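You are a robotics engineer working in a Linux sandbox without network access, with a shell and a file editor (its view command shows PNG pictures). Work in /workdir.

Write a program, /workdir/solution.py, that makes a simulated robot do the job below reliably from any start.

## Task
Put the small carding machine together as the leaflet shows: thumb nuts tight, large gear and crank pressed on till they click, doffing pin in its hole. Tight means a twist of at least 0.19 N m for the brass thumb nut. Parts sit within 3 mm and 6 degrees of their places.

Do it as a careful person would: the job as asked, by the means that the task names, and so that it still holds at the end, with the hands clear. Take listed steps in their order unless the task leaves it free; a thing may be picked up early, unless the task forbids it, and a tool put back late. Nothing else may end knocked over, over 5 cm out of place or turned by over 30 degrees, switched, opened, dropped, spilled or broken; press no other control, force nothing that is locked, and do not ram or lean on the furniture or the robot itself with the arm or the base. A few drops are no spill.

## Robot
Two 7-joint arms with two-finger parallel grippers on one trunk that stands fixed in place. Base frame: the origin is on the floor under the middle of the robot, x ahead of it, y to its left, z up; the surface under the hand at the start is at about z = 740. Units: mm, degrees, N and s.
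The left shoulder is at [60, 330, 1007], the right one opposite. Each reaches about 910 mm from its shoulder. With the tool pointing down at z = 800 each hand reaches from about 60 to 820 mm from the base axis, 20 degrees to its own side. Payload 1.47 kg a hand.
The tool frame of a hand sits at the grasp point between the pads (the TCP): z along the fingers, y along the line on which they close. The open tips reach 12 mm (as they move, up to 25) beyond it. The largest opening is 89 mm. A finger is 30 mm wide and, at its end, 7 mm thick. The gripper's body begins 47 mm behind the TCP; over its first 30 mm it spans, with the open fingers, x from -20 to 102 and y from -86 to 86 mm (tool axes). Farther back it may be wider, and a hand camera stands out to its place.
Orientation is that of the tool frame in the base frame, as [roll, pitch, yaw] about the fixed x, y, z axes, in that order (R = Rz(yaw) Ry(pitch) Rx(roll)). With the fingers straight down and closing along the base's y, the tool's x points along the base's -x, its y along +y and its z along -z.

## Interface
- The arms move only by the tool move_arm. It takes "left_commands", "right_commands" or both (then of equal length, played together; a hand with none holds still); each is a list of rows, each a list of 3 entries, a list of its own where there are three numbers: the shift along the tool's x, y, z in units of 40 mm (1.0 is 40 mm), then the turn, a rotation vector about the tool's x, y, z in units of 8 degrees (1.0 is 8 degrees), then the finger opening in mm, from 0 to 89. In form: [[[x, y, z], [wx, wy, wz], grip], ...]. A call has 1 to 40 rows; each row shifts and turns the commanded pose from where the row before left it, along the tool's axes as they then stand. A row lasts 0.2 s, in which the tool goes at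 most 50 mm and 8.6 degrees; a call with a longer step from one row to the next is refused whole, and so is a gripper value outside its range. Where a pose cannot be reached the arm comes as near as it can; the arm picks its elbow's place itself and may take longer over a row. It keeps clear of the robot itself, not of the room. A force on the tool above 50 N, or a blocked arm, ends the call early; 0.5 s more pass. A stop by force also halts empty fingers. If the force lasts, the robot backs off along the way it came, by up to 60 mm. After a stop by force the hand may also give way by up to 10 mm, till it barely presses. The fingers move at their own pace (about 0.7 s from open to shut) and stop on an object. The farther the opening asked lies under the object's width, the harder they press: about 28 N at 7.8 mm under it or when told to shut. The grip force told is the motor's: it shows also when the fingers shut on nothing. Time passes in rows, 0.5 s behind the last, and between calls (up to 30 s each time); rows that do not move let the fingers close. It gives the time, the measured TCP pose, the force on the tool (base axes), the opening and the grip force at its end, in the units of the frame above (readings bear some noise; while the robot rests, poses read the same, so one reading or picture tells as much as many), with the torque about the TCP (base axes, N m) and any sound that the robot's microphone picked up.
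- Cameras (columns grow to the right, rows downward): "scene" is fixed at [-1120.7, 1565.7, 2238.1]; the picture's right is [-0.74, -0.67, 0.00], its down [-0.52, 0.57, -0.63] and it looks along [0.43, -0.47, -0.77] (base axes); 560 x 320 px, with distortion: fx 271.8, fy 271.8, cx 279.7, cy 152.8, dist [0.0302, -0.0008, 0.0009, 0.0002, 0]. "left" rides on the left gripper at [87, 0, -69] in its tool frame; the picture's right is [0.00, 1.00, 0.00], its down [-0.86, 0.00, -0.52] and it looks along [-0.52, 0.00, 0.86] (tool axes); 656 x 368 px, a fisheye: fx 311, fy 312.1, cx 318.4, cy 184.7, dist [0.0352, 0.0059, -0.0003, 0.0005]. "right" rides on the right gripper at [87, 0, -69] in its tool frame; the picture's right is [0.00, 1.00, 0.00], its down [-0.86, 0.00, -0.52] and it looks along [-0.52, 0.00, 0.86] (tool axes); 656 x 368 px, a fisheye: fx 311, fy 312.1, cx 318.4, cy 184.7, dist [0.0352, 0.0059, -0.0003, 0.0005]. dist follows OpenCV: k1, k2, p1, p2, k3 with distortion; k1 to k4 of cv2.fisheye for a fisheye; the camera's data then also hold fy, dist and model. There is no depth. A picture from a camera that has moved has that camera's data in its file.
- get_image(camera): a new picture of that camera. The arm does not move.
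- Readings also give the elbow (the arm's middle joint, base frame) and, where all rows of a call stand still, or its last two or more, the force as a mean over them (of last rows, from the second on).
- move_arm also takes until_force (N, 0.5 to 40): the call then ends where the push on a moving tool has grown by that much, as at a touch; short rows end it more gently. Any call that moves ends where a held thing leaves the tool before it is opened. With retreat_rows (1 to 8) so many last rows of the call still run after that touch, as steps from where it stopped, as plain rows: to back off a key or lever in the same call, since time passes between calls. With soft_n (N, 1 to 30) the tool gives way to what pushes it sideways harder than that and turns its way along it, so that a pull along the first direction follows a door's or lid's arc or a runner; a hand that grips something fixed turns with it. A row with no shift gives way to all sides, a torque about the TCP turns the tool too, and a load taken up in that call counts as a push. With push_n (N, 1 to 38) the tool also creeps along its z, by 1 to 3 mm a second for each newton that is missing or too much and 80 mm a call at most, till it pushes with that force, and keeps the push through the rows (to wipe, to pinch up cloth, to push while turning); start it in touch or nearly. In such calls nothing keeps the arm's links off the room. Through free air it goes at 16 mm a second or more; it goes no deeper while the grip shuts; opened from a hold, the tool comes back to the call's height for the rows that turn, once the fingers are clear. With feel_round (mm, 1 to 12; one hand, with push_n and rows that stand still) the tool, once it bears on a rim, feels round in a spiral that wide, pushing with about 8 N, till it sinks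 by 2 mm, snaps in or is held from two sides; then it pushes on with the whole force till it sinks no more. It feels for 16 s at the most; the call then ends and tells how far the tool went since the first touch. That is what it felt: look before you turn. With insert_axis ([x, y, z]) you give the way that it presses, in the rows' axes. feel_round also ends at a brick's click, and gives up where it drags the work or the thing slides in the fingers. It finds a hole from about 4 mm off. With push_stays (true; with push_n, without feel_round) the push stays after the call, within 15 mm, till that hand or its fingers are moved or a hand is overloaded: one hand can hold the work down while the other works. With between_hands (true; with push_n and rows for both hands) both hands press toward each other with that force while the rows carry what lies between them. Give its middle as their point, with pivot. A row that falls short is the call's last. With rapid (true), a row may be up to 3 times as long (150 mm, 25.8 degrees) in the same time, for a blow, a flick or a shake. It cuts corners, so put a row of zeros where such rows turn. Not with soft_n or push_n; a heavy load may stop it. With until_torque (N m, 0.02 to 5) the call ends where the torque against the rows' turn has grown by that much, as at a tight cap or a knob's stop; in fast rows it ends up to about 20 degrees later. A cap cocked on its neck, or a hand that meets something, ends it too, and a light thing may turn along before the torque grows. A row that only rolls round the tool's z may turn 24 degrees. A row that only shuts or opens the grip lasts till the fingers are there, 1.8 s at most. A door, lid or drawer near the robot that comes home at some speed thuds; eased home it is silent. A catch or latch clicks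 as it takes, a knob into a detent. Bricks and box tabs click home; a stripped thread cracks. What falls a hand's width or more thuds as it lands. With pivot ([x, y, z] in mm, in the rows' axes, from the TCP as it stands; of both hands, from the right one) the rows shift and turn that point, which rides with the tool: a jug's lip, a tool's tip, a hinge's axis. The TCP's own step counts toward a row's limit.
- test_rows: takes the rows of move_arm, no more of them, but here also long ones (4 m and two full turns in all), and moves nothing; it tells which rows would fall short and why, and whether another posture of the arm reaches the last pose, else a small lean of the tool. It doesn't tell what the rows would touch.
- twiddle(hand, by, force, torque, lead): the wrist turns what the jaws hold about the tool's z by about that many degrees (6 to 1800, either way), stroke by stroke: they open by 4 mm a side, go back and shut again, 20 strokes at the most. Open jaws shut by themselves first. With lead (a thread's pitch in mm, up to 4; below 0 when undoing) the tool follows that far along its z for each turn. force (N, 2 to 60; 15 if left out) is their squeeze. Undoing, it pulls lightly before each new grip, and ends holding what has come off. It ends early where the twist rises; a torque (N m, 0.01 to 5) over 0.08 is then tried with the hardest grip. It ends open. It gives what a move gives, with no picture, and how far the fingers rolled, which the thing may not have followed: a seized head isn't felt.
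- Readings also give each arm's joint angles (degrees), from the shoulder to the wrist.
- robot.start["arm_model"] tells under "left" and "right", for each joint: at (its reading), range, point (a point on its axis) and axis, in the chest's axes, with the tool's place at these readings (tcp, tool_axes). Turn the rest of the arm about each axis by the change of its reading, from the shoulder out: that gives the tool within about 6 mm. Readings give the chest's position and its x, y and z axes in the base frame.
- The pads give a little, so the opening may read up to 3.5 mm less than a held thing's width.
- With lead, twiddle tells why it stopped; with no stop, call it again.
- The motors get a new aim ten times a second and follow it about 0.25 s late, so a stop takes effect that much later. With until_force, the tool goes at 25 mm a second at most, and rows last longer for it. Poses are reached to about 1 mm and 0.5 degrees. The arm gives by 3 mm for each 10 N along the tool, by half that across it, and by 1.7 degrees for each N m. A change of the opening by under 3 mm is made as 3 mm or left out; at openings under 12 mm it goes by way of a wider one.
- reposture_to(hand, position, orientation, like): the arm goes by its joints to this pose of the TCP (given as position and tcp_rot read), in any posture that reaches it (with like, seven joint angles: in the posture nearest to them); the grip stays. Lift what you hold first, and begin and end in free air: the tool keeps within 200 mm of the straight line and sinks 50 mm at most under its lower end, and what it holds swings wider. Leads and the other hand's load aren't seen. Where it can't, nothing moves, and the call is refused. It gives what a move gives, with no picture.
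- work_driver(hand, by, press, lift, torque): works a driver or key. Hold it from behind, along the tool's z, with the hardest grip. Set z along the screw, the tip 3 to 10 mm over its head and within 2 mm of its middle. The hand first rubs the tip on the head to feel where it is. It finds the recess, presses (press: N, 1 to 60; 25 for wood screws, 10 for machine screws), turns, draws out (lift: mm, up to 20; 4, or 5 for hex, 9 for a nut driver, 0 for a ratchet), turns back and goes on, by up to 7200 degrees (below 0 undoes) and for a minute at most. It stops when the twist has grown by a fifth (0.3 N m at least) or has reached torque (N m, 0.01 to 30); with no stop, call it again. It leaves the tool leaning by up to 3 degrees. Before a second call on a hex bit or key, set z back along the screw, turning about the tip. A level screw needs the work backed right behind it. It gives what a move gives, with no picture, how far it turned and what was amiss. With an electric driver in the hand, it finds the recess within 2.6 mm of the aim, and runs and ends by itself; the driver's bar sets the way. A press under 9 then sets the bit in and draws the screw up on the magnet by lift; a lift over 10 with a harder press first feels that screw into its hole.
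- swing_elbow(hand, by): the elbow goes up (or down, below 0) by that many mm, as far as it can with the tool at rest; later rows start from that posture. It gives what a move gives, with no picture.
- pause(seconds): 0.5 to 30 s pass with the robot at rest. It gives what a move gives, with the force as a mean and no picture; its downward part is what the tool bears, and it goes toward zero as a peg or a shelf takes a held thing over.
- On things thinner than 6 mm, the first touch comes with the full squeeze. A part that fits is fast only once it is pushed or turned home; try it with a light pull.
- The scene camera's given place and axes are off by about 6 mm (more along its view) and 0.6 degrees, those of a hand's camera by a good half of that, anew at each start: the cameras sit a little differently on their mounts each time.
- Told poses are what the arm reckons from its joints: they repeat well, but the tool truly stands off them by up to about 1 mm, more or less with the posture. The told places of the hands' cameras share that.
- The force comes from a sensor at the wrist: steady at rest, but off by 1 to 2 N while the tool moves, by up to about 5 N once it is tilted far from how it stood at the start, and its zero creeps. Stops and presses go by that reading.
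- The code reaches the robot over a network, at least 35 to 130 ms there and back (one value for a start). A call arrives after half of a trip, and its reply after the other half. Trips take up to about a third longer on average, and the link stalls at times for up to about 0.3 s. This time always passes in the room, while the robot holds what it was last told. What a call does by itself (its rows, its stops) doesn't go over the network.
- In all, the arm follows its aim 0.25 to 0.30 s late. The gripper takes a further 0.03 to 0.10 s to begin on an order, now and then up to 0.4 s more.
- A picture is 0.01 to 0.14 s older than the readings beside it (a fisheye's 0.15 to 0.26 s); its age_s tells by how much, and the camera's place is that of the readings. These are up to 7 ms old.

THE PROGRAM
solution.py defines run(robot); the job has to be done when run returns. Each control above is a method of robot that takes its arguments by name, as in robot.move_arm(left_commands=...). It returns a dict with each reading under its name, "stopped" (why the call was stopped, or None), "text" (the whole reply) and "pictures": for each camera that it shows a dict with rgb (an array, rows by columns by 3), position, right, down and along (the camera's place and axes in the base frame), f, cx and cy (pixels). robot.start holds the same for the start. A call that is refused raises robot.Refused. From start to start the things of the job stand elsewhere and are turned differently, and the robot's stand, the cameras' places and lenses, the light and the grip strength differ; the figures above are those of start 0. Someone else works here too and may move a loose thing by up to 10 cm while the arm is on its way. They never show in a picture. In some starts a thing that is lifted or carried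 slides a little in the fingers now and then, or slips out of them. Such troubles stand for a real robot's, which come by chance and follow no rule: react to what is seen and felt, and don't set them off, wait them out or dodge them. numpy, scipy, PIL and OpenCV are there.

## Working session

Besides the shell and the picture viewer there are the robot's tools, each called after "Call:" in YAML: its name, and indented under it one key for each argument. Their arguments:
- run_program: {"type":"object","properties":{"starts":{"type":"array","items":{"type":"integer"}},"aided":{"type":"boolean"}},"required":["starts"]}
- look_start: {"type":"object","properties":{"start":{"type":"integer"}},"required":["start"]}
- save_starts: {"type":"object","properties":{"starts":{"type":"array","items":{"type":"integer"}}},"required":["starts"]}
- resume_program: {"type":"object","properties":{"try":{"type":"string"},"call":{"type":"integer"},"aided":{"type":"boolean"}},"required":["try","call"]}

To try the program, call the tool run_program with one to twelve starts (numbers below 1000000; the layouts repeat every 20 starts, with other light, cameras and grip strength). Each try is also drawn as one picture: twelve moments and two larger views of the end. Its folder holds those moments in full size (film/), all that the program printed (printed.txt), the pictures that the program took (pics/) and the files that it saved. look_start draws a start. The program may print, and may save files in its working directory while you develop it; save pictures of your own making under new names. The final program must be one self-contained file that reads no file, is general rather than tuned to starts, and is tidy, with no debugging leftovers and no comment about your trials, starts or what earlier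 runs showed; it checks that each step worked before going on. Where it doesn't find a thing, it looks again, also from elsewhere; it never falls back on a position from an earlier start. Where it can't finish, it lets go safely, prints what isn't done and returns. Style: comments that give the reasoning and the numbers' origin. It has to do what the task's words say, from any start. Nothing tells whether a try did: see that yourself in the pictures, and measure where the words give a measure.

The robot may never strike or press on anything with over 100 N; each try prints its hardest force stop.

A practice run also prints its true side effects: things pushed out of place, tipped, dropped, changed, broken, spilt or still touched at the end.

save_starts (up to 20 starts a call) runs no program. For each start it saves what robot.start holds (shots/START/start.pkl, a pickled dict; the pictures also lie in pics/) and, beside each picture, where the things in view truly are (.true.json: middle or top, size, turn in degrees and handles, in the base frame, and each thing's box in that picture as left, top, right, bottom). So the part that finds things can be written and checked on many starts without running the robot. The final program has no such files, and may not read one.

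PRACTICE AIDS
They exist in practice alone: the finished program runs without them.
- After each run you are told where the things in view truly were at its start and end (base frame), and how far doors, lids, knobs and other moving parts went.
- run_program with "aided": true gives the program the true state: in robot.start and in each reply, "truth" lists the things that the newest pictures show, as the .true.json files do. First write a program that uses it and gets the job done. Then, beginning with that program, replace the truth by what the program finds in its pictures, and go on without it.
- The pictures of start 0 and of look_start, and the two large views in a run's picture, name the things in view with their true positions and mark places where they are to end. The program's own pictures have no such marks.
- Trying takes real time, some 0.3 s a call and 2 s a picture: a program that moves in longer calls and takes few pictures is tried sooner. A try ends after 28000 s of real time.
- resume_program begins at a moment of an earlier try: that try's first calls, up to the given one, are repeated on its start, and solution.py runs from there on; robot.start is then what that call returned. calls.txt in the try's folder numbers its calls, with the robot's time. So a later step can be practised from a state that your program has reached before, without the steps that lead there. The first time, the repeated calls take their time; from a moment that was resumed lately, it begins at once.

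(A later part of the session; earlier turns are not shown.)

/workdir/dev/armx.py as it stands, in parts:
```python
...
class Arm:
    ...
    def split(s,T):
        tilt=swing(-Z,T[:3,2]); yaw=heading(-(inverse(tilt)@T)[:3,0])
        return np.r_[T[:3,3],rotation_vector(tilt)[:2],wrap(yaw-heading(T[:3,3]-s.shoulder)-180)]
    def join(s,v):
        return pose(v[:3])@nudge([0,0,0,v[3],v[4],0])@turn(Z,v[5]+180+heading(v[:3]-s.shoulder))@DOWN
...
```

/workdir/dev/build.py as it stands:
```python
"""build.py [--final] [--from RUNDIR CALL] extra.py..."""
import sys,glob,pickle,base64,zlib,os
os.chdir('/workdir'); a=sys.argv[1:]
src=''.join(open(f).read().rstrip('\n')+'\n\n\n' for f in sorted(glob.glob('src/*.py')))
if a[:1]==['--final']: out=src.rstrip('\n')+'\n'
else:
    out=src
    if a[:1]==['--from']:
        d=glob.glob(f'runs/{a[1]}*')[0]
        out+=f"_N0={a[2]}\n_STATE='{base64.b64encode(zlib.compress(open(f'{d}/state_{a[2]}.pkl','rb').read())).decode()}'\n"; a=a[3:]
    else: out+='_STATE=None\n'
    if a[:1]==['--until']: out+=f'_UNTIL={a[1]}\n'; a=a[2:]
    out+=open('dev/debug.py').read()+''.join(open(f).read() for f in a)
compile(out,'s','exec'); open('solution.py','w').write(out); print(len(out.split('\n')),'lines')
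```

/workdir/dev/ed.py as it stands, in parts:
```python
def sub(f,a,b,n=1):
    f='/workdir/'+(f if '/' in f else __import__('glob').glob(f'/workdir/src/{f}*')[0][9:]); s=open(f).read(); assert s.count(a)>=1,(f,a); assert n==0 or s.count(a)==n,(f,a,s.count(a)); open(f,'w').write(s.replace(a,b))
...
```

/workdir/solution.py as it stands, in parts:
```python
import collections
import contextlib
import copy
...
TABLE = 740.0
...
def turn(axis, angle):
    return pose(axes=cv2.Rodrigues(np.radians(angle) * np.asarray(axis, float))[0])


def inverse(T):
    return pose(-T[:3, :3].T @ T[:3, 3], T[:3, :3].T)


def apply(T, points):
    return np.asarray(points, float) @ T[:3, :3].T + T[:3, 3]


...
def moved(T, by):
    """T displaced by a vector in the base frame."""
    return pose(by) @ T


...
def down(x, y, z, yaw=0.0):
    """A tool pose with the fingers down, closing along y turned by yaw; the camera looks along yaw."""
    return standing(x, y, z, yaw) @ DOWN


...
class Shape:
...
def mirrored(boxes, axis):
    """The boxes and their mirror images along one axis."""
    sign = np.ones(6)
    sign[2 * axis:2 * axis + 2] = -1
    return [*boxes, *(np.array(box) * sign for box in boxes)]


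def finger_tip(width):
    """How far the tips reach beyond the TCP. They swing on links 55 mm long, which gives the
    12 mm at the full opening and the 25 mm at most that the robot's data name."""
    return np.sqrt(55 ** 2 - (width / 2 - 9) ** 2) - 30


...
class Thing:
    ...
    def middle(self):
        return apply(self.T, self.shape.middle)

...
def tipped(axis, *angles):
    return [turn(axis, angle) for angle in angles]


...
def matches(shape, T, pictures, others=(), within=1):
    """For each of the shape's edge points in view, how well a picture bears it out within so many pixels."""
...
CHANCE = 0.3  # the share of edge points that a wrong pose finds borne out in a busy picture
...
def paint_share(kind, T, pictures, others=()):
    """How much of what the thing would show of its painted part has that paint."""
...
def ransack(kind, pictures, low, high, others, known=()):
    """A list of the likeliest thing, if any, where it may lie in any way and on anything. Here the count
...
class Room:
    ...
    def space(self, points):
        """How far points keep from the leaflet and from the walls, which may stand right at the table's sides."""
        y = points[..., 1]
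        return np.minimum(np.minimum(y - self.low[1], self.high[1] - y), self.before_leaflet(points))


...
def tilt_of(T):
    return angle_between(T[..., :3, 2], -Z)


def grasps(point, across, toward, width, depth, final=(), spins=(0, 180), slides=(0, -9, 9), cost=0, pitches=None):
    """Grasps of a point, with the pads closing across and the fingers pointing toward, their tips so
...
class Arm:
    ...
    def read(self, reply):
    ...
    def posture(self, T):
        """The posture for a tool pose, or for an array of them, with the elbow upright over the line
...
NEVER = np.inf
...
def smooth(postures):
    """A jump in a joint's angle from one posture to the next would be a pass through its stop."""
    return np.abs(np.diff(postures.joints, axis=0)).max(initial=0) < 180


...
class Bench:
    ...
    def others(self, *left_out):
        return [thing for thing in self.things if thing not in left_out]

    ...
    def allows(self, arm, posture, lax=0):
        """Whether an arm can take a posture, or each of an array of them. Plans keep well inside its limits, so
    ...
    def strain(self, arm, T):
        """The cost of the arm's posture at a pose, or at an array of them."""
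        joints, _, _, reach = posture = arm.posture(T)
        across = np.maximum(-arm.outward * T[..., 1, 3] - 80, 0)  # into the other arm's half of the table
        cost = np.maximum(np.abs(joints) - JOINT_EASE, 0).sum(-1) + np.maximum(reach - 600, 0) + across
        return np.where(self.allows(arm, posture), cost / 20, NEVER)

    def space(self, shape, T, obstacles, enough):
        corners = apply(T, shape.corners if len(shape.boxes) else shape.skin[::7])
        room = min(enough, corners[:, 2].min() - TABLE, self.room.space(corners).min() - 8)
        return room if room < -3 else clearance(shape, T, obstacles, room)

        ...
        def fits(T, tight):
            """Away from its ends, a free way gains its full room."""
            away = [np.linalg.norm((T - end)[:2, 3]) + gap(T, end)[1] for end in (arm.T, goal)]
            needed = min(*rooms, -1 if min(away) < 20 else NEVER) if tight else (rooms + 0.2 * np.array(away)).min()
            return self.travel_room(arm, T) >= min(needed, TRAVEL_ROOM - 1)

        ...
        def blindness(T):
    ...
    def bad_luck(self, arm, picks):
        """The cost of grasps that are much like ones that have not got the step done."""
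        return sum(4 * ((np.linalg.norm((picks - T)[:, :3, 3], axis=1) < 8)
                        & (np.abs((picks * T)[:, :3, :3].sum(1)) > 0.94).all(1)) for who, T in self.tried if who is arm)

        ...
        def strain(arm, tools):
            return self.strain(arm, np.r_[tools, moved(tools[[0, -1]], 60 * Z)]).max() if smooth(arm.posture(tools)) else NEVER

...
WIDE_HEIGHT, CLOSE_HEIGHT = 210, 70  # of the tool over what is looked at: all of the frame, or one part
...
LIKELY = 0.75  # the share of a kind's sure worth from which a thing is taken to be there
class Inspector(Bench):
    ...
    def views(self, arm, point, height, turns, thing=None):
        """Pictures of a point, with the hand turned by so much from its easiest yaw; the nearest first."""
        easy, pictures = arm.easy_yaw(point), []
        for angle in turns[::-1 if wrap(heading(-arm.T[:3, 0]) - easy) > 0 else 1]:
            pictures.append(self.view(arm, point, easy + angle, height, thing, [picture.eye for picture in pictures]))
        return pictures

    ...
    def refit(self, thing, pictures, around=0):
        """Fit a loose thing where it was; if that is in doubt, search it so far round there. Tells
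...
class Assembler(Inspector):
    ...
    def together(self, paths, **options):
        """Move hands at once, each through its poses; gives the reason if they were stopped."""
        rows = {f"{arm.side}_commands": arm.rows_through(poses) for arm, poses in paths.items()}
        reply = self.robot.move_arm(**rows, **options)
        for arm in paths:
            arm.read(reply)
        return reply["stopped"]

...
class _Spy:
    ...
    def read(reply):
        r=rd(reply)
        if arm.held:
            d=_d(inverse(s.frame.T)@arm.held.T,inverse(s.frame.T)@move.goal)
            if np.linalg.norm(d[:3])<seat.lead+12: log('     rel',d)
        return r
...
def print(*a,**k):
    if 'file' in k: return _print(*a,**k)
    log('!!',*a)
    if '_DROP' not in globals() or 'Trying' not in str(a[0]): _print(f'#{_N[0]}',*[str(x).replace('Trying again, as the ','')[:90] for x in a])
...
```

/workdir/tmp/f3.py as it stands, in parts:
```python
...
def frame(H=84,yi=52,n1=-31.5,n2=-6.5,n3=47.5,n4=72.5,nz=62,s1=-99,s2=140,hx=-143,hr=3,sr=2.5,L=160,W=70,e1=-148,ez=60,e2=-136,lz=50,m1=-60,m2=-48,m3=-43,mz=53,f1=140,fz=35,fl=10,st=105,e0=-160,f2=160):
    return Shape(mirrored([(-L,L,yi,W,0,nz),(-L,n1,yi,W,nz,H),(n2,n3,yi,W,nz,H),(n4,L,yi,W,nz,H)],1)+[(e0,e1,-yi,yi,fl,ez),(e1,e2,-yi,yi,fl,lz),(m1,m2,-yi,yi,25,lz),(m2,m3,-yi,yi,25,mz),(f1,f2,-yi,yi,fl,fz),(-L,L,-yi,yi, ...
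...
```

```bash
cd /workdir; awk 'length>120 {print FILENAME":"FNR":"$0}' src/* | sed 's/src\///' 
```

```text
20_shapes.py:149:    tips = Shape(mirrored([(-15, 15, width / 2, width / 2 + 7, finger_tip(width) - 12, finger_tip(width))], 1), step=1.5)
27_kinds.py:28:        self.name, self.count, self.shape, self.sure, self.floors, self.period = name, count, shape, sure, floors, period
27_kinds.py:92:    Kind("post", 2, POST, 0.45, BLACK, rod(6.9, 10.5, 60), rests=tipped(X, 0, 90), floors=[20, 3], period=0, flips=True),
30_pictures.py:135:        return here * peak, offsets[2:-2] + 0.25 * peak * (before - after) / np.minimum(before - 2 * here + after, -1e-6)
30_pictures.py:221:        (picture, thing.shape, functools.partial(seeming, picture, k), [other for other in others if other is not thing])
35_search.py:44:            score = cv2.filter2D(view, -1, cv2.warpAffine(weights, spin, weights.shape), borderType=cv2.BORDER_REPLICATE)
35_search.py:158:        return (matches(kind.shape, thing.T, views, others) - CHANCE).sum() * (0.5 + paint_share(kind, thing.T, views, others))
45_grasps.py:32:            for grasp in grasps((0, 0, at), apply(turn(Z, roll), X), apply(turn(Z, roll), -Y), 7.6 if at > 0 else 8.8, depth,
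45_grasps.py:33:                                [lean] * final, [spin], [0], min(abs(abs(roll) - abs(rolls[0])) / 3, 5) + (17 - depth) / 5, [lean])]
45_grasps.py:45:    askew, square = (grasps(point, apply(R, Z), apply(R, -X), 8 + slant / 4, 6, slides=[0], cost=2, pitches=[0]) for R in ways)
45_grasps.py:93:    + [grasp._replace(cost=grasp.cost + 6) for grasp in by_the_shaft(91, (15, -15, 20, -20, 10, -10, 0, 30, -30, 45, -45), 0, True)]
45_grasps.py:108:    + grasps((0, 0, 19.5), X, Z, 22, 2, cost=2, pitches=[0]) + grasps((0, 0, 13), Z, X, 26, 3, cost=2, pitches=(0, 180)),
45_grasps.py:113:    *[[((near, y, 76), Y, 17.8), ((far, -y, 76), Y, 17.8)] for near, far in ((-125, 115), (-70, 95)) for y in (-WALL_Y, WALL_Y)]]
45_grasps.py:130:    # For want of room for the fingers, the roller slides the last bit down its slots by itself, and a rail down its studs.
50_arm.py:193:        return np.concatenate([elbow + share * (wrist - elbow), tools[:, :3, 3] - share * HAND_LENGTH * tools[:, :3, 2]])
60_bench.py:163:            return (T, T @ shift(0, 0, -70), moved(T, 50 * across * np.sign(away @ across)), moved(T, 70 * (Z - unit(away))))
60_bench.py:173:                if self.allows(arm, postures, 1 + tight).all() and smooth(postures) and all(fits(T, tight) for T in poses):
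60_bench.py:192:        options = [(up / 40 + abs(back) / 30 + abs(turned) / 15, down(*point + back * inward + Z * (height + up), yaw + turned))
60_bench.py:195:        T, _ = cheapest(options, lambda T: self.strain(arm, T) + (blindness(T) if self.travel_room(arm, T) >= TRAVEL_ROOM else NEVER))
60_bench.py:209:        costs = np.array([grasp.cost for grasp in choice]) + (tilt_of(picks) + tilt_of(puts) - tilt_of(puts).min(0)) / 30
60_bench.py:295:        costs[left] += np.minimum(*(self.strain(arm, tools[left]) + self.bad_luck(arm, tools[left]) for arm in self.arms))
60_bench.py:299:            if (room := self.space(hand, tools[k], self.others(thing), 1)) > -2 and clearance(hand, tools[k], [thing], 1) > 0.5:
60_bench.py:417:            return self.strain(arm, np.r_[tools, moved(tools[[0, -1]], 60 * Z)]).max() if smooth(arm.posture(tools)) else NEVER
60_bench.py:434:                (cost + 40 + gap(path[k], goal)[1] / 10, path[:k + 1]) for k in range(len(path) // 4, len(path) - 1) if free[k]]
65_looking.py:109:            self.things += [thing for thing in ransack(kind, sum(shots.values(), []), self.room.low, self.room.high, self.things)
65_looking.py:149:            return any(best.worth > kind.sure and angle_between(best.T[2, :3], kind.rests[0][2, :3]) < 15 for best in found)
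65_looking.py:170:        return self.refit(thing, self.views(arm, thing.middle * (1, 1, 0) + TABLE * Z, WIDE_HEIGHT, (-100, 0, 100)), 170)
65_looking.py:176:            pictures = self.views(arm, middle, CLOSE_HEIGHT + thing.top - middle[2] + 0.3 * thing.shape.radius, (-35, 35), thing)
70_job.py:8:# The same for a nut, which is only 2 mm higher on its stud's tip, and for parts that are yet to be pressed over a catch.
70_job.py:15:LOW_HOPS = np.array([(r * np.cos(a), r * np.sin(a)) for r, n in ((1.1, 6), (2.1, 10)) for a in np.arange(n) * 2 * np.pi / n])
70_job.py:54:            stopped = self.together({arm: [F @ inverse(start) @ arm.T for F in rest] for arm in self.arms}, until_force=force)
```

```bash
cd /workdir; cat src/65_looking.py src/50_arm.py; cat dev/ed.py
```

```text
# ----------------------------------------------------------------------------
# Looking: the survey, and closer looks at single things.
# ----------------------------------------------------------------------------

# Views of the left hand, as (x, y, yaw); the right one's are their mirror images. They look from all
# sides, which a camera's calibration needs. Those of a tray are from its middle.
OVERVIEW, OVERVIEW_Z = [(380, 250, 45), (480, 130, 90), (620, 240, 180), (480, 330, 270), (380, 300, 315)], 1130
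TRAY_VIEWS = [(-30, 40, 270), (50, 0, 180), (-30, -70, 90), (-70, -20, 40)]
WIDE_HEIGHT, CLOSE_HEIGHT = 210, 70  # of the tool over what is looked at: all of the frame, or one part
TABLE_CORNERS = np.array([(150, -900), (1000, 900)])
GEAR_TRAY = {"drum", "roller", "small gear", "large gear", "crank"}  # packed in the right tray
LIKELY = 0.75  # the share of a kind's sure worth from which a thing is taken to be there


class Inspector(Bench):
    def visit(self, arm, goal, by_feel=False):
        goals, tight = self.route(arm, goal)
        if by_feel or tight:
            arm.travel(goals, 0.5, until_force=9)
        else:
            heavy = arm.held and arm.load > 2  # near the limit of the pads' friction
            arm.travel(goals, 0.6 if heavy else 1)

    def park(self, arm):
        """High up over its own side, where the other arm can pass below."""
        spot = down(300, 380 * arm.outward, 1250, 180)
        if gap(arm.T, spot)[0] > 10:
            self.visit(arm, spot)

    def engage(self, arm):
        self.park(self.arms[self.arms[0] is arm])

    def view(self, arm, *where):
        self.visit(arm, self.viewpoint(arm, *where))
        return arm.look()

    def views(self, arm, point, height, turns, thing=None):
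        """Pictures of a point, with the hand turned by so much from its easiest yaw; the nearest first."""
        easy, pictures = arm.easy_yaw(point), []
        for angle in turns[::-1 if wrap(heading(-arm.T[:3, 0]) - easy) > 0 else 1]:
            pictures.append(self.view(arm, point, easy + angle, height, thing, [picture.eye for picture in pictures]))
        return pictures

    def overview(self, arm):
        pictures = []
        for x, y, yaw in OVERVIEW:
            arm.reposture(down(x, y * arm.outward, OVERVIEW_Z, yaw * arm.outward))
            arm.rest()
            pictures.append(arm.look())
        arm.reposture(down(360, 330 * arm.outward, OVERVIEW_Z, 180))
        arm.tint = table_tint(pictures)
        for picture in pictures:
            picture.tint = arm.tint
        return pictures

    def survey(self):
        """Find the trays, the frame and the room, calibrate the cameras on them, and find the parts."""
        for arm in self.arms:
            arm.reposture(down(400, 300 * arm.outward, OVERVIEW_Z, 180))
        shots = {arm: self.overview(arm) for arm in self.arms}
        overview = sum(shots.values(), [])
        trays = sorted(search(KINDS["tray"], 2, overview, *TABLE_CORNERS, []), key=lambda tray: -tray.T[1, 3])
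        if len(trays) < 2:
            raise Trouble("the trays were not found")
        for arm, tray in zip(self.arms, trays):
            arm.mount = calibrate(shots[arm], [tray], [], 1)
        frames = search(KINDS["frame"], 1, overview, *TABLE_CORNERS, trays)
        if not frames:
            raise Trouble("the frame was not found")
        self.frame, self.trays, self.things = frames[0], trays, frames + trays
        self.room = Room(overview, self.things)
        for arm, tray in zip(self.arms, trays):
            self.engage(arm)
            shots[arm] += [self.view(arm, self.frame.T[:3, 3], 270 * arm.outward, 270)] + self.tray_views(arm, tray)
            for searches in 1, 0:
                arm.mount = calibrate(shots[arm], [tray, self.frame], self.things, searches)
            self.frame_known_to = arm
        self.find_parts(shots)

    def tray_views(self, arm, tray):
        return [self.view(arm, tray.T[:3, 3] + (x, y * arm.outward, 0), yaw * arm.outward, WIDE_HEIGHT)
                for x, y, yaw in TRAY_VIEWS]

    def find_parts(self, shots):
        """Find all loose parts anew in each arm's pictures: round the tray they were packed in, else anywhere."""
        self.things = [thing for thing in self.things if thing.seat is not None or thing in (self.frame, *self.trays)]
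        for everywhere in False, True:
            for name, kind in KINDS.items():
                count = kind.count - sum(thing.kind is kind for thing in self.things)
                if count:
                    side = name in GEAR_TRAY
                    pictures, middle = shots[self.arms[side]], self.trays[side].T[:2, 3]
                    where = (sum(shots.values(), []), self.room.low, self.room.high) if everywhere else (
                        pictures, middle - 260, middle + 260)
                    self.things += [thing for thing in search(kind, count, *where, self.things)
                                    if thing.worth > LIKELY * kind.sure]

    def survey_again(self, kind):
        """Look everywhere once more, for want of a thing of this kind."""
        shots = {}
        for arm, tray in zip(self.arms, self.trays):
            self.engage(arm)
            self.visit(arm, down(400, 300 * arm.outward, OVERVIEW_Z, 180))
            shots[arm] = (self.overview(arm) + self.views(arm, self.frame.T[:3, 3], WIDE_HEIGHT, (-85, 85))
                          + self.tray_views(arm, tray))
        self.fit_frame(self.arms[1], shots[self.arms[1]])
        self.find_parts(shots)
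        if not self.loose(kind.name):
            self.things += [thing for thing in ransack(kind, sum(shots.values(), []), self.room.low, self.room.high, self.things)
                            if thing.worth > LIKELY * kind.sure]
        for thing in self.loose(kind.name):
            thing.upset = True

    def fit_frame(self, arm, pictures):
        """Fit the frame where it was; else search it round there, and at last allow for its lying on
        something. What is built in hides part of it, and so tells its two ends apart. Tells whether it was found."""
        def fit_from(T, slack):
            self.move_frame(T)
            for _ in range(2):
                self.move_frame(fit(FRAME, frame.T, pictures, np.array(slack), others=others))
            return worth(frame.kind, frame.T, pictures, others), frame.T

        frame, others, before, flat = self.frame, self.others(self.frame), self.frame.T, (5, 5, 0, 0, 0, 2)
        best = fit_from(before, flat)
        guessed = candidates(frame.kind, np.eye(4), pictures, before[:2, 3] - 150, before[:2, 3] + 150, self.trays, [0])
        for _ in range(30):
            if best[0] < frame.kind.sure + 0.04 and (guess := next(guessed, None)):
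                best = max(best, fit_from(guess.T, flat), key=lambda pair: pair[0])
        frame.worth, T = best if best[0] > frame.kind.sure else fit_from(best[1], (5, 5, 6, 2, 2, 2))
        found = frame.worth > frame.kind.sure
        self.move_frame(T if found else before)
        self.frame_known_to = arm if found else None
        return found

    def sight_frame(self, arm):
        """The arms' told poses differ by up to 2 mm, so each finds the frame for itself. Opposite
        views cancel what error is left in the camera's place."""
        if self.frame_known_to is not arm:
            self.engage(arm)
            pictures = self.views(arm, self.frame.T[:3, 3], WIDE_HEIGHT, (-85, 85))
            if not self.fit_frame(arm, pictures) and not self.fit_frame(
                    arm, pictures + self.views(arm, self.frame.T[:3, 3], 330, (-110, 0, 110))):
                raise Trouble("the frame was not found")

    def refit(self, thing, pictures, around=0):
        """Fit a loose thing where it was; if that is in doubt, search it so far round there. Tells
        whether it was found."""
        def plain():
            return any(best.worth > kind.sure and angle_between(best.T[2, :3], kind.rests[0][2, :3]) < 15 for best in found)

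        kind, others, middle = thing.kind, self.others(thing), thing.middle[:2]
        T = settle(kind, thing.T, pictures, others)
        found = [Thing(kind.shape, T, kind, worth(kind, T, pictures, others))]
        if around:
            where = pictures, middle - around, middle + around, others
            found *= possible(found[0], others)
            if not plain():
                found = search(kind, 1, *where, found)
            if thing.upset or not plain():
                found = ransack(kind, *where, found)
        if not found or found[0].worth < LIKELY * kind.sure:
            return False
        thing.T, thing.worth = kind.levelled(found[0].T), found[0].worth
        return True

    def look_round(self, arm, thing):
        """Seek a thing that has been moved or has fallen; tells whether it was found."""
        self.sight_frame(arm)
        thing.upset = True
        return self.refit(thing, self.views(arm, thing.middle * (1, 1, 0) + TABLE * Z, WIDE_HEIGHT, (-100, 0, 100)), 170)

    def examine(self, arm, thing):
        """Close pictures that show a thing where it is now known to lie; none if it is gone."""
        for _ in range(2):
            middle = thing.middle
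            pictures = self.views(arm, middle, CLOSE_HEIGHT + thing.top - middle[2] + 0.3 * thing.shape.radius, (-35, 35), thing)
            if self.refit(thing, pictures, 30):
                return pictures
            if not self.look_round(arm, thing):
                break
        return None
# ----------------------------------------------------------------------------
# The arms.
# ----------------------------------------------------------------------------

# From robot.start["arm_model"]: the links' lengths and how far each is bent off its own axis,
# and the wrist joint's place behind the TCP and beside the tool's axis.
UPPER_ARM, UPPER_BEND, FOREARM, FOREARM_BEND = 297.7, np.radians(10.2), 351.2, np.radians(12.7)
HAND_LENGTH, WRIST_OFFSET = 247.0, 76.0

SINK_STEP = 15  # mm a row downward: a stop comes 0.25 s late, and the arm is as stiff as 3 N/mm
STAGE = 16  # degrees of a joint in one move by the joints; the tool then keeps within 6 mm of a straight line

Posture = collections.namedtuple("Posture", "joints elbow wrist reach")


class Trouble(Exception):
    """A step did not go as it should."""


class Arm:
    def __init__(self, robot, side):
        self.robot, self.side = robot, side
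        self.outward = 1 if side == "left" else -1
        self.shoulder = np.array([60.0, 330.0 * self.outward, 1007.0])
        self.tint = None
        self.grip = 89.0
        self.held = None  # the thing in the fingers,
        self.hold = None  # its pose in the tool frame,
        self.grasp = None  # how it was taken,
        self.origin = None  # where the tool was then,
        self.load = 0.0  # its weight,
        self.way_out = Z  # and the direction that frees it
        self.snapped = False  # whether it has been heard to click home
        self.read(robot.start)
        camera = robot.start["pictures"][side]
        axes = Rotation.from_matrix(np.transpose([camera["right"], camera["down"], camera["along"]])).as_matrix()
        self.mount = inverse(self.T) @ pose(camera["position"], axes)

    def read(self, reply):
        def reading(name):
            return reply[f"{self.side}_{name}"]
        self.T = pose(reading("position"), Rotation.from_euler("xyz", reading("tcp_rot"), degrees=True).as_matrix())
        self.force, self.torque = np.array(reading("ft_force")), np.array(reading("wrist_torque"))
        self.width, self.squeeze = reading("width"), reading("grip_force")
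        self.joints = np.array(reading("joint angles"))
        self.snapped |= bool(re.search("heard.*(snap|click)", reply.get("text", "")))
        if self.held:
            self.held.T = self.T @ self.hold
        return reply["stopped"]

    def posture(self, T):
        """The posture for a tool pose, or for an array of them, with the elbow upright over the line
        from shoulder to wrist. The wrist's offset depends on where the forearm comes from, hence
        the few rounds."""
        x, z, tcp = T[..., :3, 0], T[..., :3, 2], T[..., :3, 3]
        offset = unit(np.cross(z, np.cross(tcp - self.shoulder + 300 * Z * z[..., 2:], z)))
        for _ in range(5):
            wrist = tcp - HAND_LENGTH * z - WRIST_OFFSET * offset
            way = wrist - self.shoulder
            reach = np.linalg.norm(way, axis=-1)
            span, slope = np.clip(reach, 150, UPPER_ARM + FOREARM - 1), np.arccos(way[..., 2] / reach)
            upper = slope - np.arccos((span ** 2 + UPPER_ARM ** 2 - FOREARM ** 2) / (2 * span * UPPER_ARM))
            fore = slope + np.arccos((span ** 2 + FOREARM ** 2 - UPPER_ARM ** 2) / (2 * span * FOREARM)) + FOREARM_BEND
            out = unit(way * (1, 1, 0))
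            upper_axis, fore_axis = (out * np.sin(a)[..., None] + Z * np.cos(a)[..., None] for a in (upper, fore))
            hinge = unit(np.cross(fore_axis, z))
            offset = np.cross(z, hinge)
        q = np.stack([heading(out), np.degrees(upper - UPPER_BEND), 0 * upper, np.degrees(fore - upper + UPPER_BEND),
                      angle_about(fore_axis, np.cross(Z, out), hinge), angle_between(fore_axis, z),
                      angle_about(z, offset, x)], -1)
        q[..., ::2] *= -self.outward
        return Posture(q, self.shoulder + UPPER_ARM * upper_axis, wrist, reach)

    def axes_at(self, q):
        """The tool's orientation at these joint angles."""
        signed = np.where(np.arange(7) % 2, q, -self.outward * np.asarray(q)) + (0, 0, 0, 0, 0, 0, 180)
        return functools.reduce(np.matmul, map(turn, (Z, Y, Z, Y, Z, Y, Z), signed))[:3, :3]

    def path(self, A, B, step, spin):
        """Poses from A to B, at most step and spin apart. Large turns go the way round that the
        last joint allows."""
        distance, angle = gap(A, B)
        a, b = self.posture(np.array([A, B])).joints
        if abs(a[6] - b[6]) > 120 and (angle > 15 or distance > 30):
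            half = pose((A[:3, 3] + B[:3, 3]) / 2, self.axes_at((a + b) / 2))
            return self.path(A, half, step, spin) + self.path(half, B, step, spin)
        count = 1 + int(max(distance / step, angle / spin, (A[2, 3] - B[2, 3]) / SINK_STEP))
        return [between(A, B, (k + 1) / count) for k in range(count)]

    def rows_through(self, poses):
        steps = [inverse(A) @ B for A, B in zip([self.T, *poses], poses)]
        return [[(D[:3, 3] / 40).tolist(), (rotation_vector(D) / 8).tolist(), self.grip] for D in steps]

    def still(self, count=1):
        return [[[0, 0, 0], [0, 0, 0], self.grip]] * count

    def play(self, rows, **options):
        """Run the rows; gives the reason if they were stopped."""
        for first in range(0, len(rows), 40):
            stopped = self.read(self.robot.move_arm(**{f"{self.side}_commands": rows[first:first + 40]}, **options))
            if stopped:
                return stopped
        return None

    def move(self, goal, step, spin=8, **options):
        """The last row is one of rest."""
        return self.play(self.rows_through(self.path(self.T, goal, step, spin) + [goal]), **options)

    def check_move(self, stopped):
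        if stopped:
            raise Trouble(f"the {self.side} arm did not get through: {stopped}")
        if self.held:
            self.check_grip()

    def go(self, goal, step=45, spin=8, **options):
        """A short move through free air. Rows add up small errors, so it may need a second go."""
        self.check_move(self.move(goal, step, spin, **options))
        if 2 < gap(self.T, goal)[0] < 15:
            self.check_move(self.move(goal, step, spin, **options))
        self.check_move(np.greater(gap(self.T, goal), (4, 3)).any() and "out of reach")

    def reposture(self, T, joints=None):
        """Go to T by the joints, so as to arrive with these angles, or else with the elbow upright."""
        angles = Rotation.from_matrix(T[:3, :3]).as_euler("xyz", degrees=True)
        joints = self.posture(T).joints if joints is None else joints
        self.check_move(self.read(self.robot.reposture_to(
            hand=self.side, position=T[:3, 3].tolist(), orientation=angles.tolist(), like=joints.tolist())))

    def stages(self, goal, twist):
        """Poses on the way to the goal, each with joint angles that bring the elbow nearer to upright. From
        one to the next, the last joint turns by up to twist."""
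        poses = self.path(self.T, goal, 15, 4)
        upright = self.posture(np.array([self.T, *poses])).joints
        joints = upright + np.linspace(1, 0, len(upright))[:, None] * wrap(self.joints - upright[0])
        done = np.cumsum((np.abs(np.diff(joints, axis=0)) / np.r_[[STAGE] * 6, twist]).max(1))
        ends = np.searchsorted(done, np.linspace(0, done[-1], int(done[-1]) + 2)[1:-1])
        return [(poses[k], joints[k + 1]) for k in sorted({*ends, len(poses) - 1})]

    def travel(self, goals, pace=1, **options):
        """A long move through free air. In rows the arm lets its elbow wander, as far as to the wall, so
        they serve only for straight up and down, or in short stages for a slower pace."""
        for goal in goals:
            start, end = self.posture(np.array([self.T, goal])).joints
            if np.abs(end - start)[::2].max() < 8:
                self.go(goal, 45 * pace, 8 * pace, **options)
                continue
            for T, joints in self.stages(goal, 180 if pace == 1 else 45):
                if pace < 1:
                    self.check_move(self.move(T, 45 * pace, 8 * pace, **options))
                try:
                    self.reposture(T, joints)
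                except self.robot.Refused:
                    self.go(T, 45 * pace, 8 * pace, **options)
            if goal is goals[-1]:
                self.jaws(self.grip)

    def back_off(self, by):
        """After a push the arm's aim lies some way beyond its pose, so the first go may fall short."""
        goal = moved(self.T, by)
        self.move(goal, 12)
        if gap(self.T, goal)[0] > 2:
            self.go(goal, 12)

    def creep(self, goal, force=4, step=3):
        """Move gently till the goal or a touch; tells whether it touched."""
        return bool(self.move(goal, step, 2, until_force=force))

    @property
    def empty(self):
        """Whether the fingers have closed past what they took. The pads give by up to 3.5 mm."""
        return self.width < max((1 - self.grasp.give) * self.grasp.width - 3.5, 1)

    def check_grip(self):
        if self.empty:
            raise Trouble(f"the {self.held.kind.name} has left the fingers")

    def jaws(self, width):
        self.grip = float(np.clip(width, 0, 89))
        self.play(self.still(2))

    def rest(self):
        """Let the tool come to rest, as a picture is up to 0.26 s older than the readings."""
        self.read(self.robot.pause(seconds=0.5))

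    def look(self):
        data = self.robot.get_image(camera=self.side)["pictures"][self.side]
        return Picture(data, self.T, self.width, self.mount, self.tint)

    def limbs(self, tools):
        """Points along the forearm and the hand, for an array of tool poses."""
        _, elbow, wrist, _ = self.posture(tools)
        share = np.linspace(0, 1, 6)[:, None, None]
        return np.concatenate([elbow + share * (wrist - elbow), tools[:, :3, 3] - share * HAND_LENGTH * tools[:, :3, 2]])

    def easy_yaw(self, point):
        """The yaw of a hand that points down at this point with its last joint in the middle."""
        return heading(self.shoulder - point)
def sub(f,a,b,n=1):
    f='/workdir/'+(f if '/' in f else __import__('glob').glob(f'/workdir/src/{f}*')[0][9:]); s=open(f).read(); assert s.count(a)>=1,(f,a); assert n==0 or s.count(a)==n,(f,a,s.count(a)); open(f,'w').write(s.replace(a,b))
def cut(f,a,b,new):
    """replace from the start of a up to (not including) b"""
    f=__import__('glob').glob(f'/workdir/src/{f}*')[0]; s=open(f).read(); i=s.index(a); j=s.index(b,i+1) if b else len(s); open(f,'w').write(s[:i]+new+s[j:])
```

```bash
cd /workdir; python3 dev/build.py --final; cp solution.py tmp/before.py; cat > tmp/e22.py <<'E'
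exec(open('dev/ed.py').read())
sub('10','import collections\n','''"""Put the small carding machine together, in the leaflet's order.

The parts' sizes are known, so each is found by fitting its edges to the hand cameras' pictures, after
the cameras have been calibrated on the trays and the frame. Both hands bring the frame to where all of its
seats are in reach. Each part is then looked at closely, gripped (anew, if it lies badly), looked at in the
fingers, brought home by feel and checked in its seat. A step that goes wrong is undone and tried again."""
import collections
''')
sub('20','''    tips = Shape(mirrored([(-15, 15, width / 2, width / 2 + 7, finger_tip(width) - 12, finger_tip(width))], 1), step=1.5)''',
'''    tips = Shape(mirrored([(-15, 15, width / 2, width / 2 + 7, finger_tip(width) - 12, finger_tip(width))], 1),
                 step=1.5)''')
sub('27','''        self.name, self.count, self.shape, self.sure, self.floors, self.period = name, count, shape, sure, floors, period''',
'''        self.name, self.count, self.shape = name, count, shape
        self.sure, self.floors, self.period = sure, floors, period''')
sub('27','rests=tipped(X, 0, 90), floors=[20, 3], period=0, flips=True),','rests=tipped(X, 0, 90), floors=[20, 3], period=0,\n         flips=True),')
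sub('30','''        return here * peak, offsets[2:-2] + 0.25 * peak * (before - after) / np.minimum(before - 2 * here + after, -1e-6)''',
'''        return (here * peak,
                offsets[2:-2] + 0.25 * peak * (before - after) / np.minimum(before - 2 * here + after, -1e-6))''')
sub('30','functools.partial(seeming, picture, k), [other for','functools.partial(seeming, picture, k),\n         [other for')
sub('35','''weights.shape), borderType=cv2.BORDER_REPLICATE)''','''weights.shape),
                                 borderType=cv2.BORDER_REPLICATE)''')
sub('35','''        return (matches(kind.shape, thing.T, views, others) - CHANCE).sum() * (0.5 + paint_share(kind, thing.T, views, others))''',
'''        return ((matches(kind.shape, thing.T, views, others) - CHANCE).sum()
                * (0.5 + paint_share(kind, thing.T, views, others)))''')
sub('45','''apply(turn(Z, roll), -Y), 7.6 if at > 0 else 8.8, depth,
                                [lean] * final, [spin], [0], min(abs(abs(roll) - abs(rolls[0])) / 3, 5) + (17 - depth) / 5, [lean])]''',
'''apply(turn(Z, roll), -Y),
                                7.6 if at > 0 else 8.8, depth, [lean] * final, [spin], [0],
                                min(abs(abs(roll) - abs(rolls[0])) / 3, 5) + (17 - depth) / 5, [lean])]''')
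sub('45','slides=[0], cost=2, pitches=[0]) for R in ways)','slides=[0], cost=2, pitches=[0])\n                     for R in ways)')
sub('45','grasp.cost + 6) for grasp in by_the_shaft','grasp.cost + 6)\n       for grasp in by_the_shaft')
sub('45','cost=2, pitches=[0]) + grasps((0, 0, 13)','cost=2, pitches=[0])\n    + grasps((0, 0, 13)')
sub('45','Y, 17.8)] for near, far in','Y, 17.8)]\n      for near, far in')
sub('45','''    # For want of room for the fingers, the roller slides the last bit down its slots by itself, and a rail down its studs.''',
'''    # For want of room for the fingers, the roller slides the last bit down its slots by itself, and a rail
    # down its studs.''')
sub('50','(wrist - elbow), tools[:, :3, 3] - share','(wrist - elbow),\n                               tools[:, :3, 3] - share')
sub('60','np.sign(away @ across)), moved(T, 70','np.sign(away @ across)),\n                    moved(T, 70')
sub('60','''                if self.allows(arm, postures, 1 + tight).all() and smooth(postures) and all(fits(T, tight) for T in poses):''',
'''                if (self.allows(arm, postures, 1 + tight).all() and smooth(postures)
                        and all(fits(T, tight) for T in poses)):''')
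sub('60','abs(turned) / 15, down(*point','abs(turned) / 15,\n                    down(*point')
sub('60','''lambda T: self.strain(arm, T) + (blindness(T) if self''','''lambda T: self.strain(arm, T) + (
            blindness(T) if self''')
sub('60','''choice]) + (tilt_of(picks) + tilt_of(puts) - tilt''','''choice]) + (
            tilt_of(picks) + tilt_of(puts) - tilt''')
sub('60','self.bad_luck(arm, tools[left]) for arm in self.arms))','self.bad_luck(arm, tools[left])\n                                    for arm in self.arms))')
sub('60','''            if (room := self.space(hand, tools[k], self.others(thing), 1)) > -2 and clearance''','''            room = self.space(hand, tools[k], self.others(thing), 1)
            if room > -2 and clearance''')
sub('60','''            return self.strain(arm, np.r_[tools, moved(tools[[0, -1]], 60 * Z)]).max() if smooth(arm.posture(tools)) else NEVER''',
'''            if not smooth(arm.posture(tools)):
                return NEVER
            return self.strain(arm, np.r_[tools, moved(tools[[0, -1]], 60 * Z)]).max()''')
sub('60','path[:k + 1]) for k in range(len(path) // 4','path[:k + 1])\n                for k in range(len(path) // 4')
sub('65','''            self.things += [thing for thing in ransack(kind, sum(shots.values(), []), self.room.low, self.room.high, self.things)
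                            if thing.worth > LIKELY * kind.sure]''','''            found = ransack(kind, sum(shots.values(), []), self.room.low, self.room.high, self.things)
            self.things += [thing for thing in found if thing.worth > LIKELY * kind.sure]''')
sub('65','< 15 for best in found)','< 15\n                       for best in found)')
sub('65','''        return self.refit(thing, self.views(arm, thing.middle * (1, 1, 0) + TABLE * Z, WIDE_HEIGHT, (-100, 0, 100)), 170)''',
'''        pictures = self.views(arm, thing.middle * (1, 1, 0) + TABLE * Z, WIDE_HEIGHT, (-100, 0, 100))
        return self.refit(thing, pictures, 170)''')
sub('65','''            pictures = self.views(arm, middle, CLOSE_HEIGHT + thing.top - middle[2] + 0.3 * thing.shape.radius, (-35, 35), thing)''',
'''            height = CLOSE_HEIGHT + thing.top - middle[2] + 0.3 * thing.shape.radius
            pictures = self.views(arm, middle, height, (-35, 35), thing)''')
sub('70',"# The same for a nut, which is only 2 mm higher on its stud's tip, and for parts that are yet to be pressed over a catch.",
"# The same for a nut, which is only 2 mm higher on its stud's tip, and for parts yet to be pressed over a catch.")
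sub('70','r * np.sin(a)) for r, n in','r * np.sin(a))\n                     for r, n in')
sub('70','''            stopped = self.together({arm: [F @ inverse(start) @ arm.T for F in rest] for arm in self.arms}, until_force=force)''',
'''            paths = {arm: [F @ inverse(start) @ arm.T for F in rest] for arm in self.arms}
            stopped = self.together(paths, until_force=force)''')
E
python3 tmp/e22.py; python3 dev/build.py --final; awk 'length>120 {print FILENAME":"FNR":"$0}' src/*; python3 - <<'E'
import ast,difflib
a,b=[ast.unparse(ast.parse(open(f).read())).split('\n') for f in('/workdir/tmp/before.py','/workdir/solution.py')]
print('\n'.join(l[:200] for l in difflib.unified_diff(a,b,n=0,lineterm='') if not l.startswith('@@')))
E
python3 -m pyflakes solution.py 2>&1 | head; python3 -c "import solution"; cp -r src src_030
```

```text
2293 lines
2328 lines
--- 
+++ 
+"""Put the small carding machine together, in the leaflet's order.
+
+The parts' sizes are known, so each is found by fitting its edges to the hand cameras' pictures, after
+the cameras have been calibrated on the trays and the frame. Both hands bring the frame to where all of its
+seats are in reach. Each part is then looked at closely, gripped (anew, if it lies badly), looked at in the
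+fingers, brought home by feel and checked in its seat. A step that goes wrong is undone and tried again."""
-        self.name, self.count, self.shape, self.sure, self.floors, self.period = (name, count, shape, sure, floors, period)
+        self.name, self.count, self.shape = (name, count, shape)
+        self.sure, self.floors, self.period = (sure, floors, period)
-            if (room := self.space(hand, tools[k], self.others(thing), 1)) > -2 and clearance(hand, tools[k], [thing], 1) > 0.5:
+            room = self.space(hand, tools[k], self.others(thing), 1)
+            if room > -2 and clearance(hand, tools[k], [thing], 1) > 0.5:
-            return self.strain(arm, np.r_[tools, moved(tools[[0, -1]], 60 * Z)]).max() if smooth(arm.posture(tools)) else NEVER
+            if not smooth(arm.posture(tools)):
+                return NEVER
+            return self.strain(arm, np.r_[tools, moved(tools[[0, -1]], 60 * Z)]).max()
-            self.things += [thing for thing in ransack(kind, sum(shots.values(), []), self.room.low, self.room.high, self.things) if thing.worth > LIKELY * kind.sure]
+            found = ransack(kind, sum(shots.values(), []), self.room.low, self.room.high, self.things)
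+            self.things += [thing for thing in found if thing.worth > LIKELY * kind.sure]
-        return self.refit(thing, self.views(arm, thing.middle * (1, 1, 0) + TABLE * Z, WIDE_HEIGHT, (-100, 0, 100)), 170)
+        pictures = self.views(arm, thing.middle * (1, 1, 0) + TABLE * Z, WIDE_HEIGHT, (-100, 0, 100))
+        return self.refit(thing, pictures, 170)
-            pictures = self.views(arm, middle, CLOSE_HEIGHT + thing.top - middle[2] + 0.3 * thing.shape.radius, (-35, 35), thing)
+            height = CLOSE_HEIGHT + thing.top - middle[2] + 0.3 * thing.shape.radius
+            pictures = self.views(arm, middle, height, (-35, 35), thing)
-            stopped = self.together({arm: [F @ inverse(start) @ arm.T for F in rest] for arm in self.arms}, until_force=force)
+            paths = {arm: [F @ inverse(start) @ arm.T for F in rest] for arm in self.arms}
+            stopped = self.together(paths, until_force=force)
python3.13: No module named pyflakes
```

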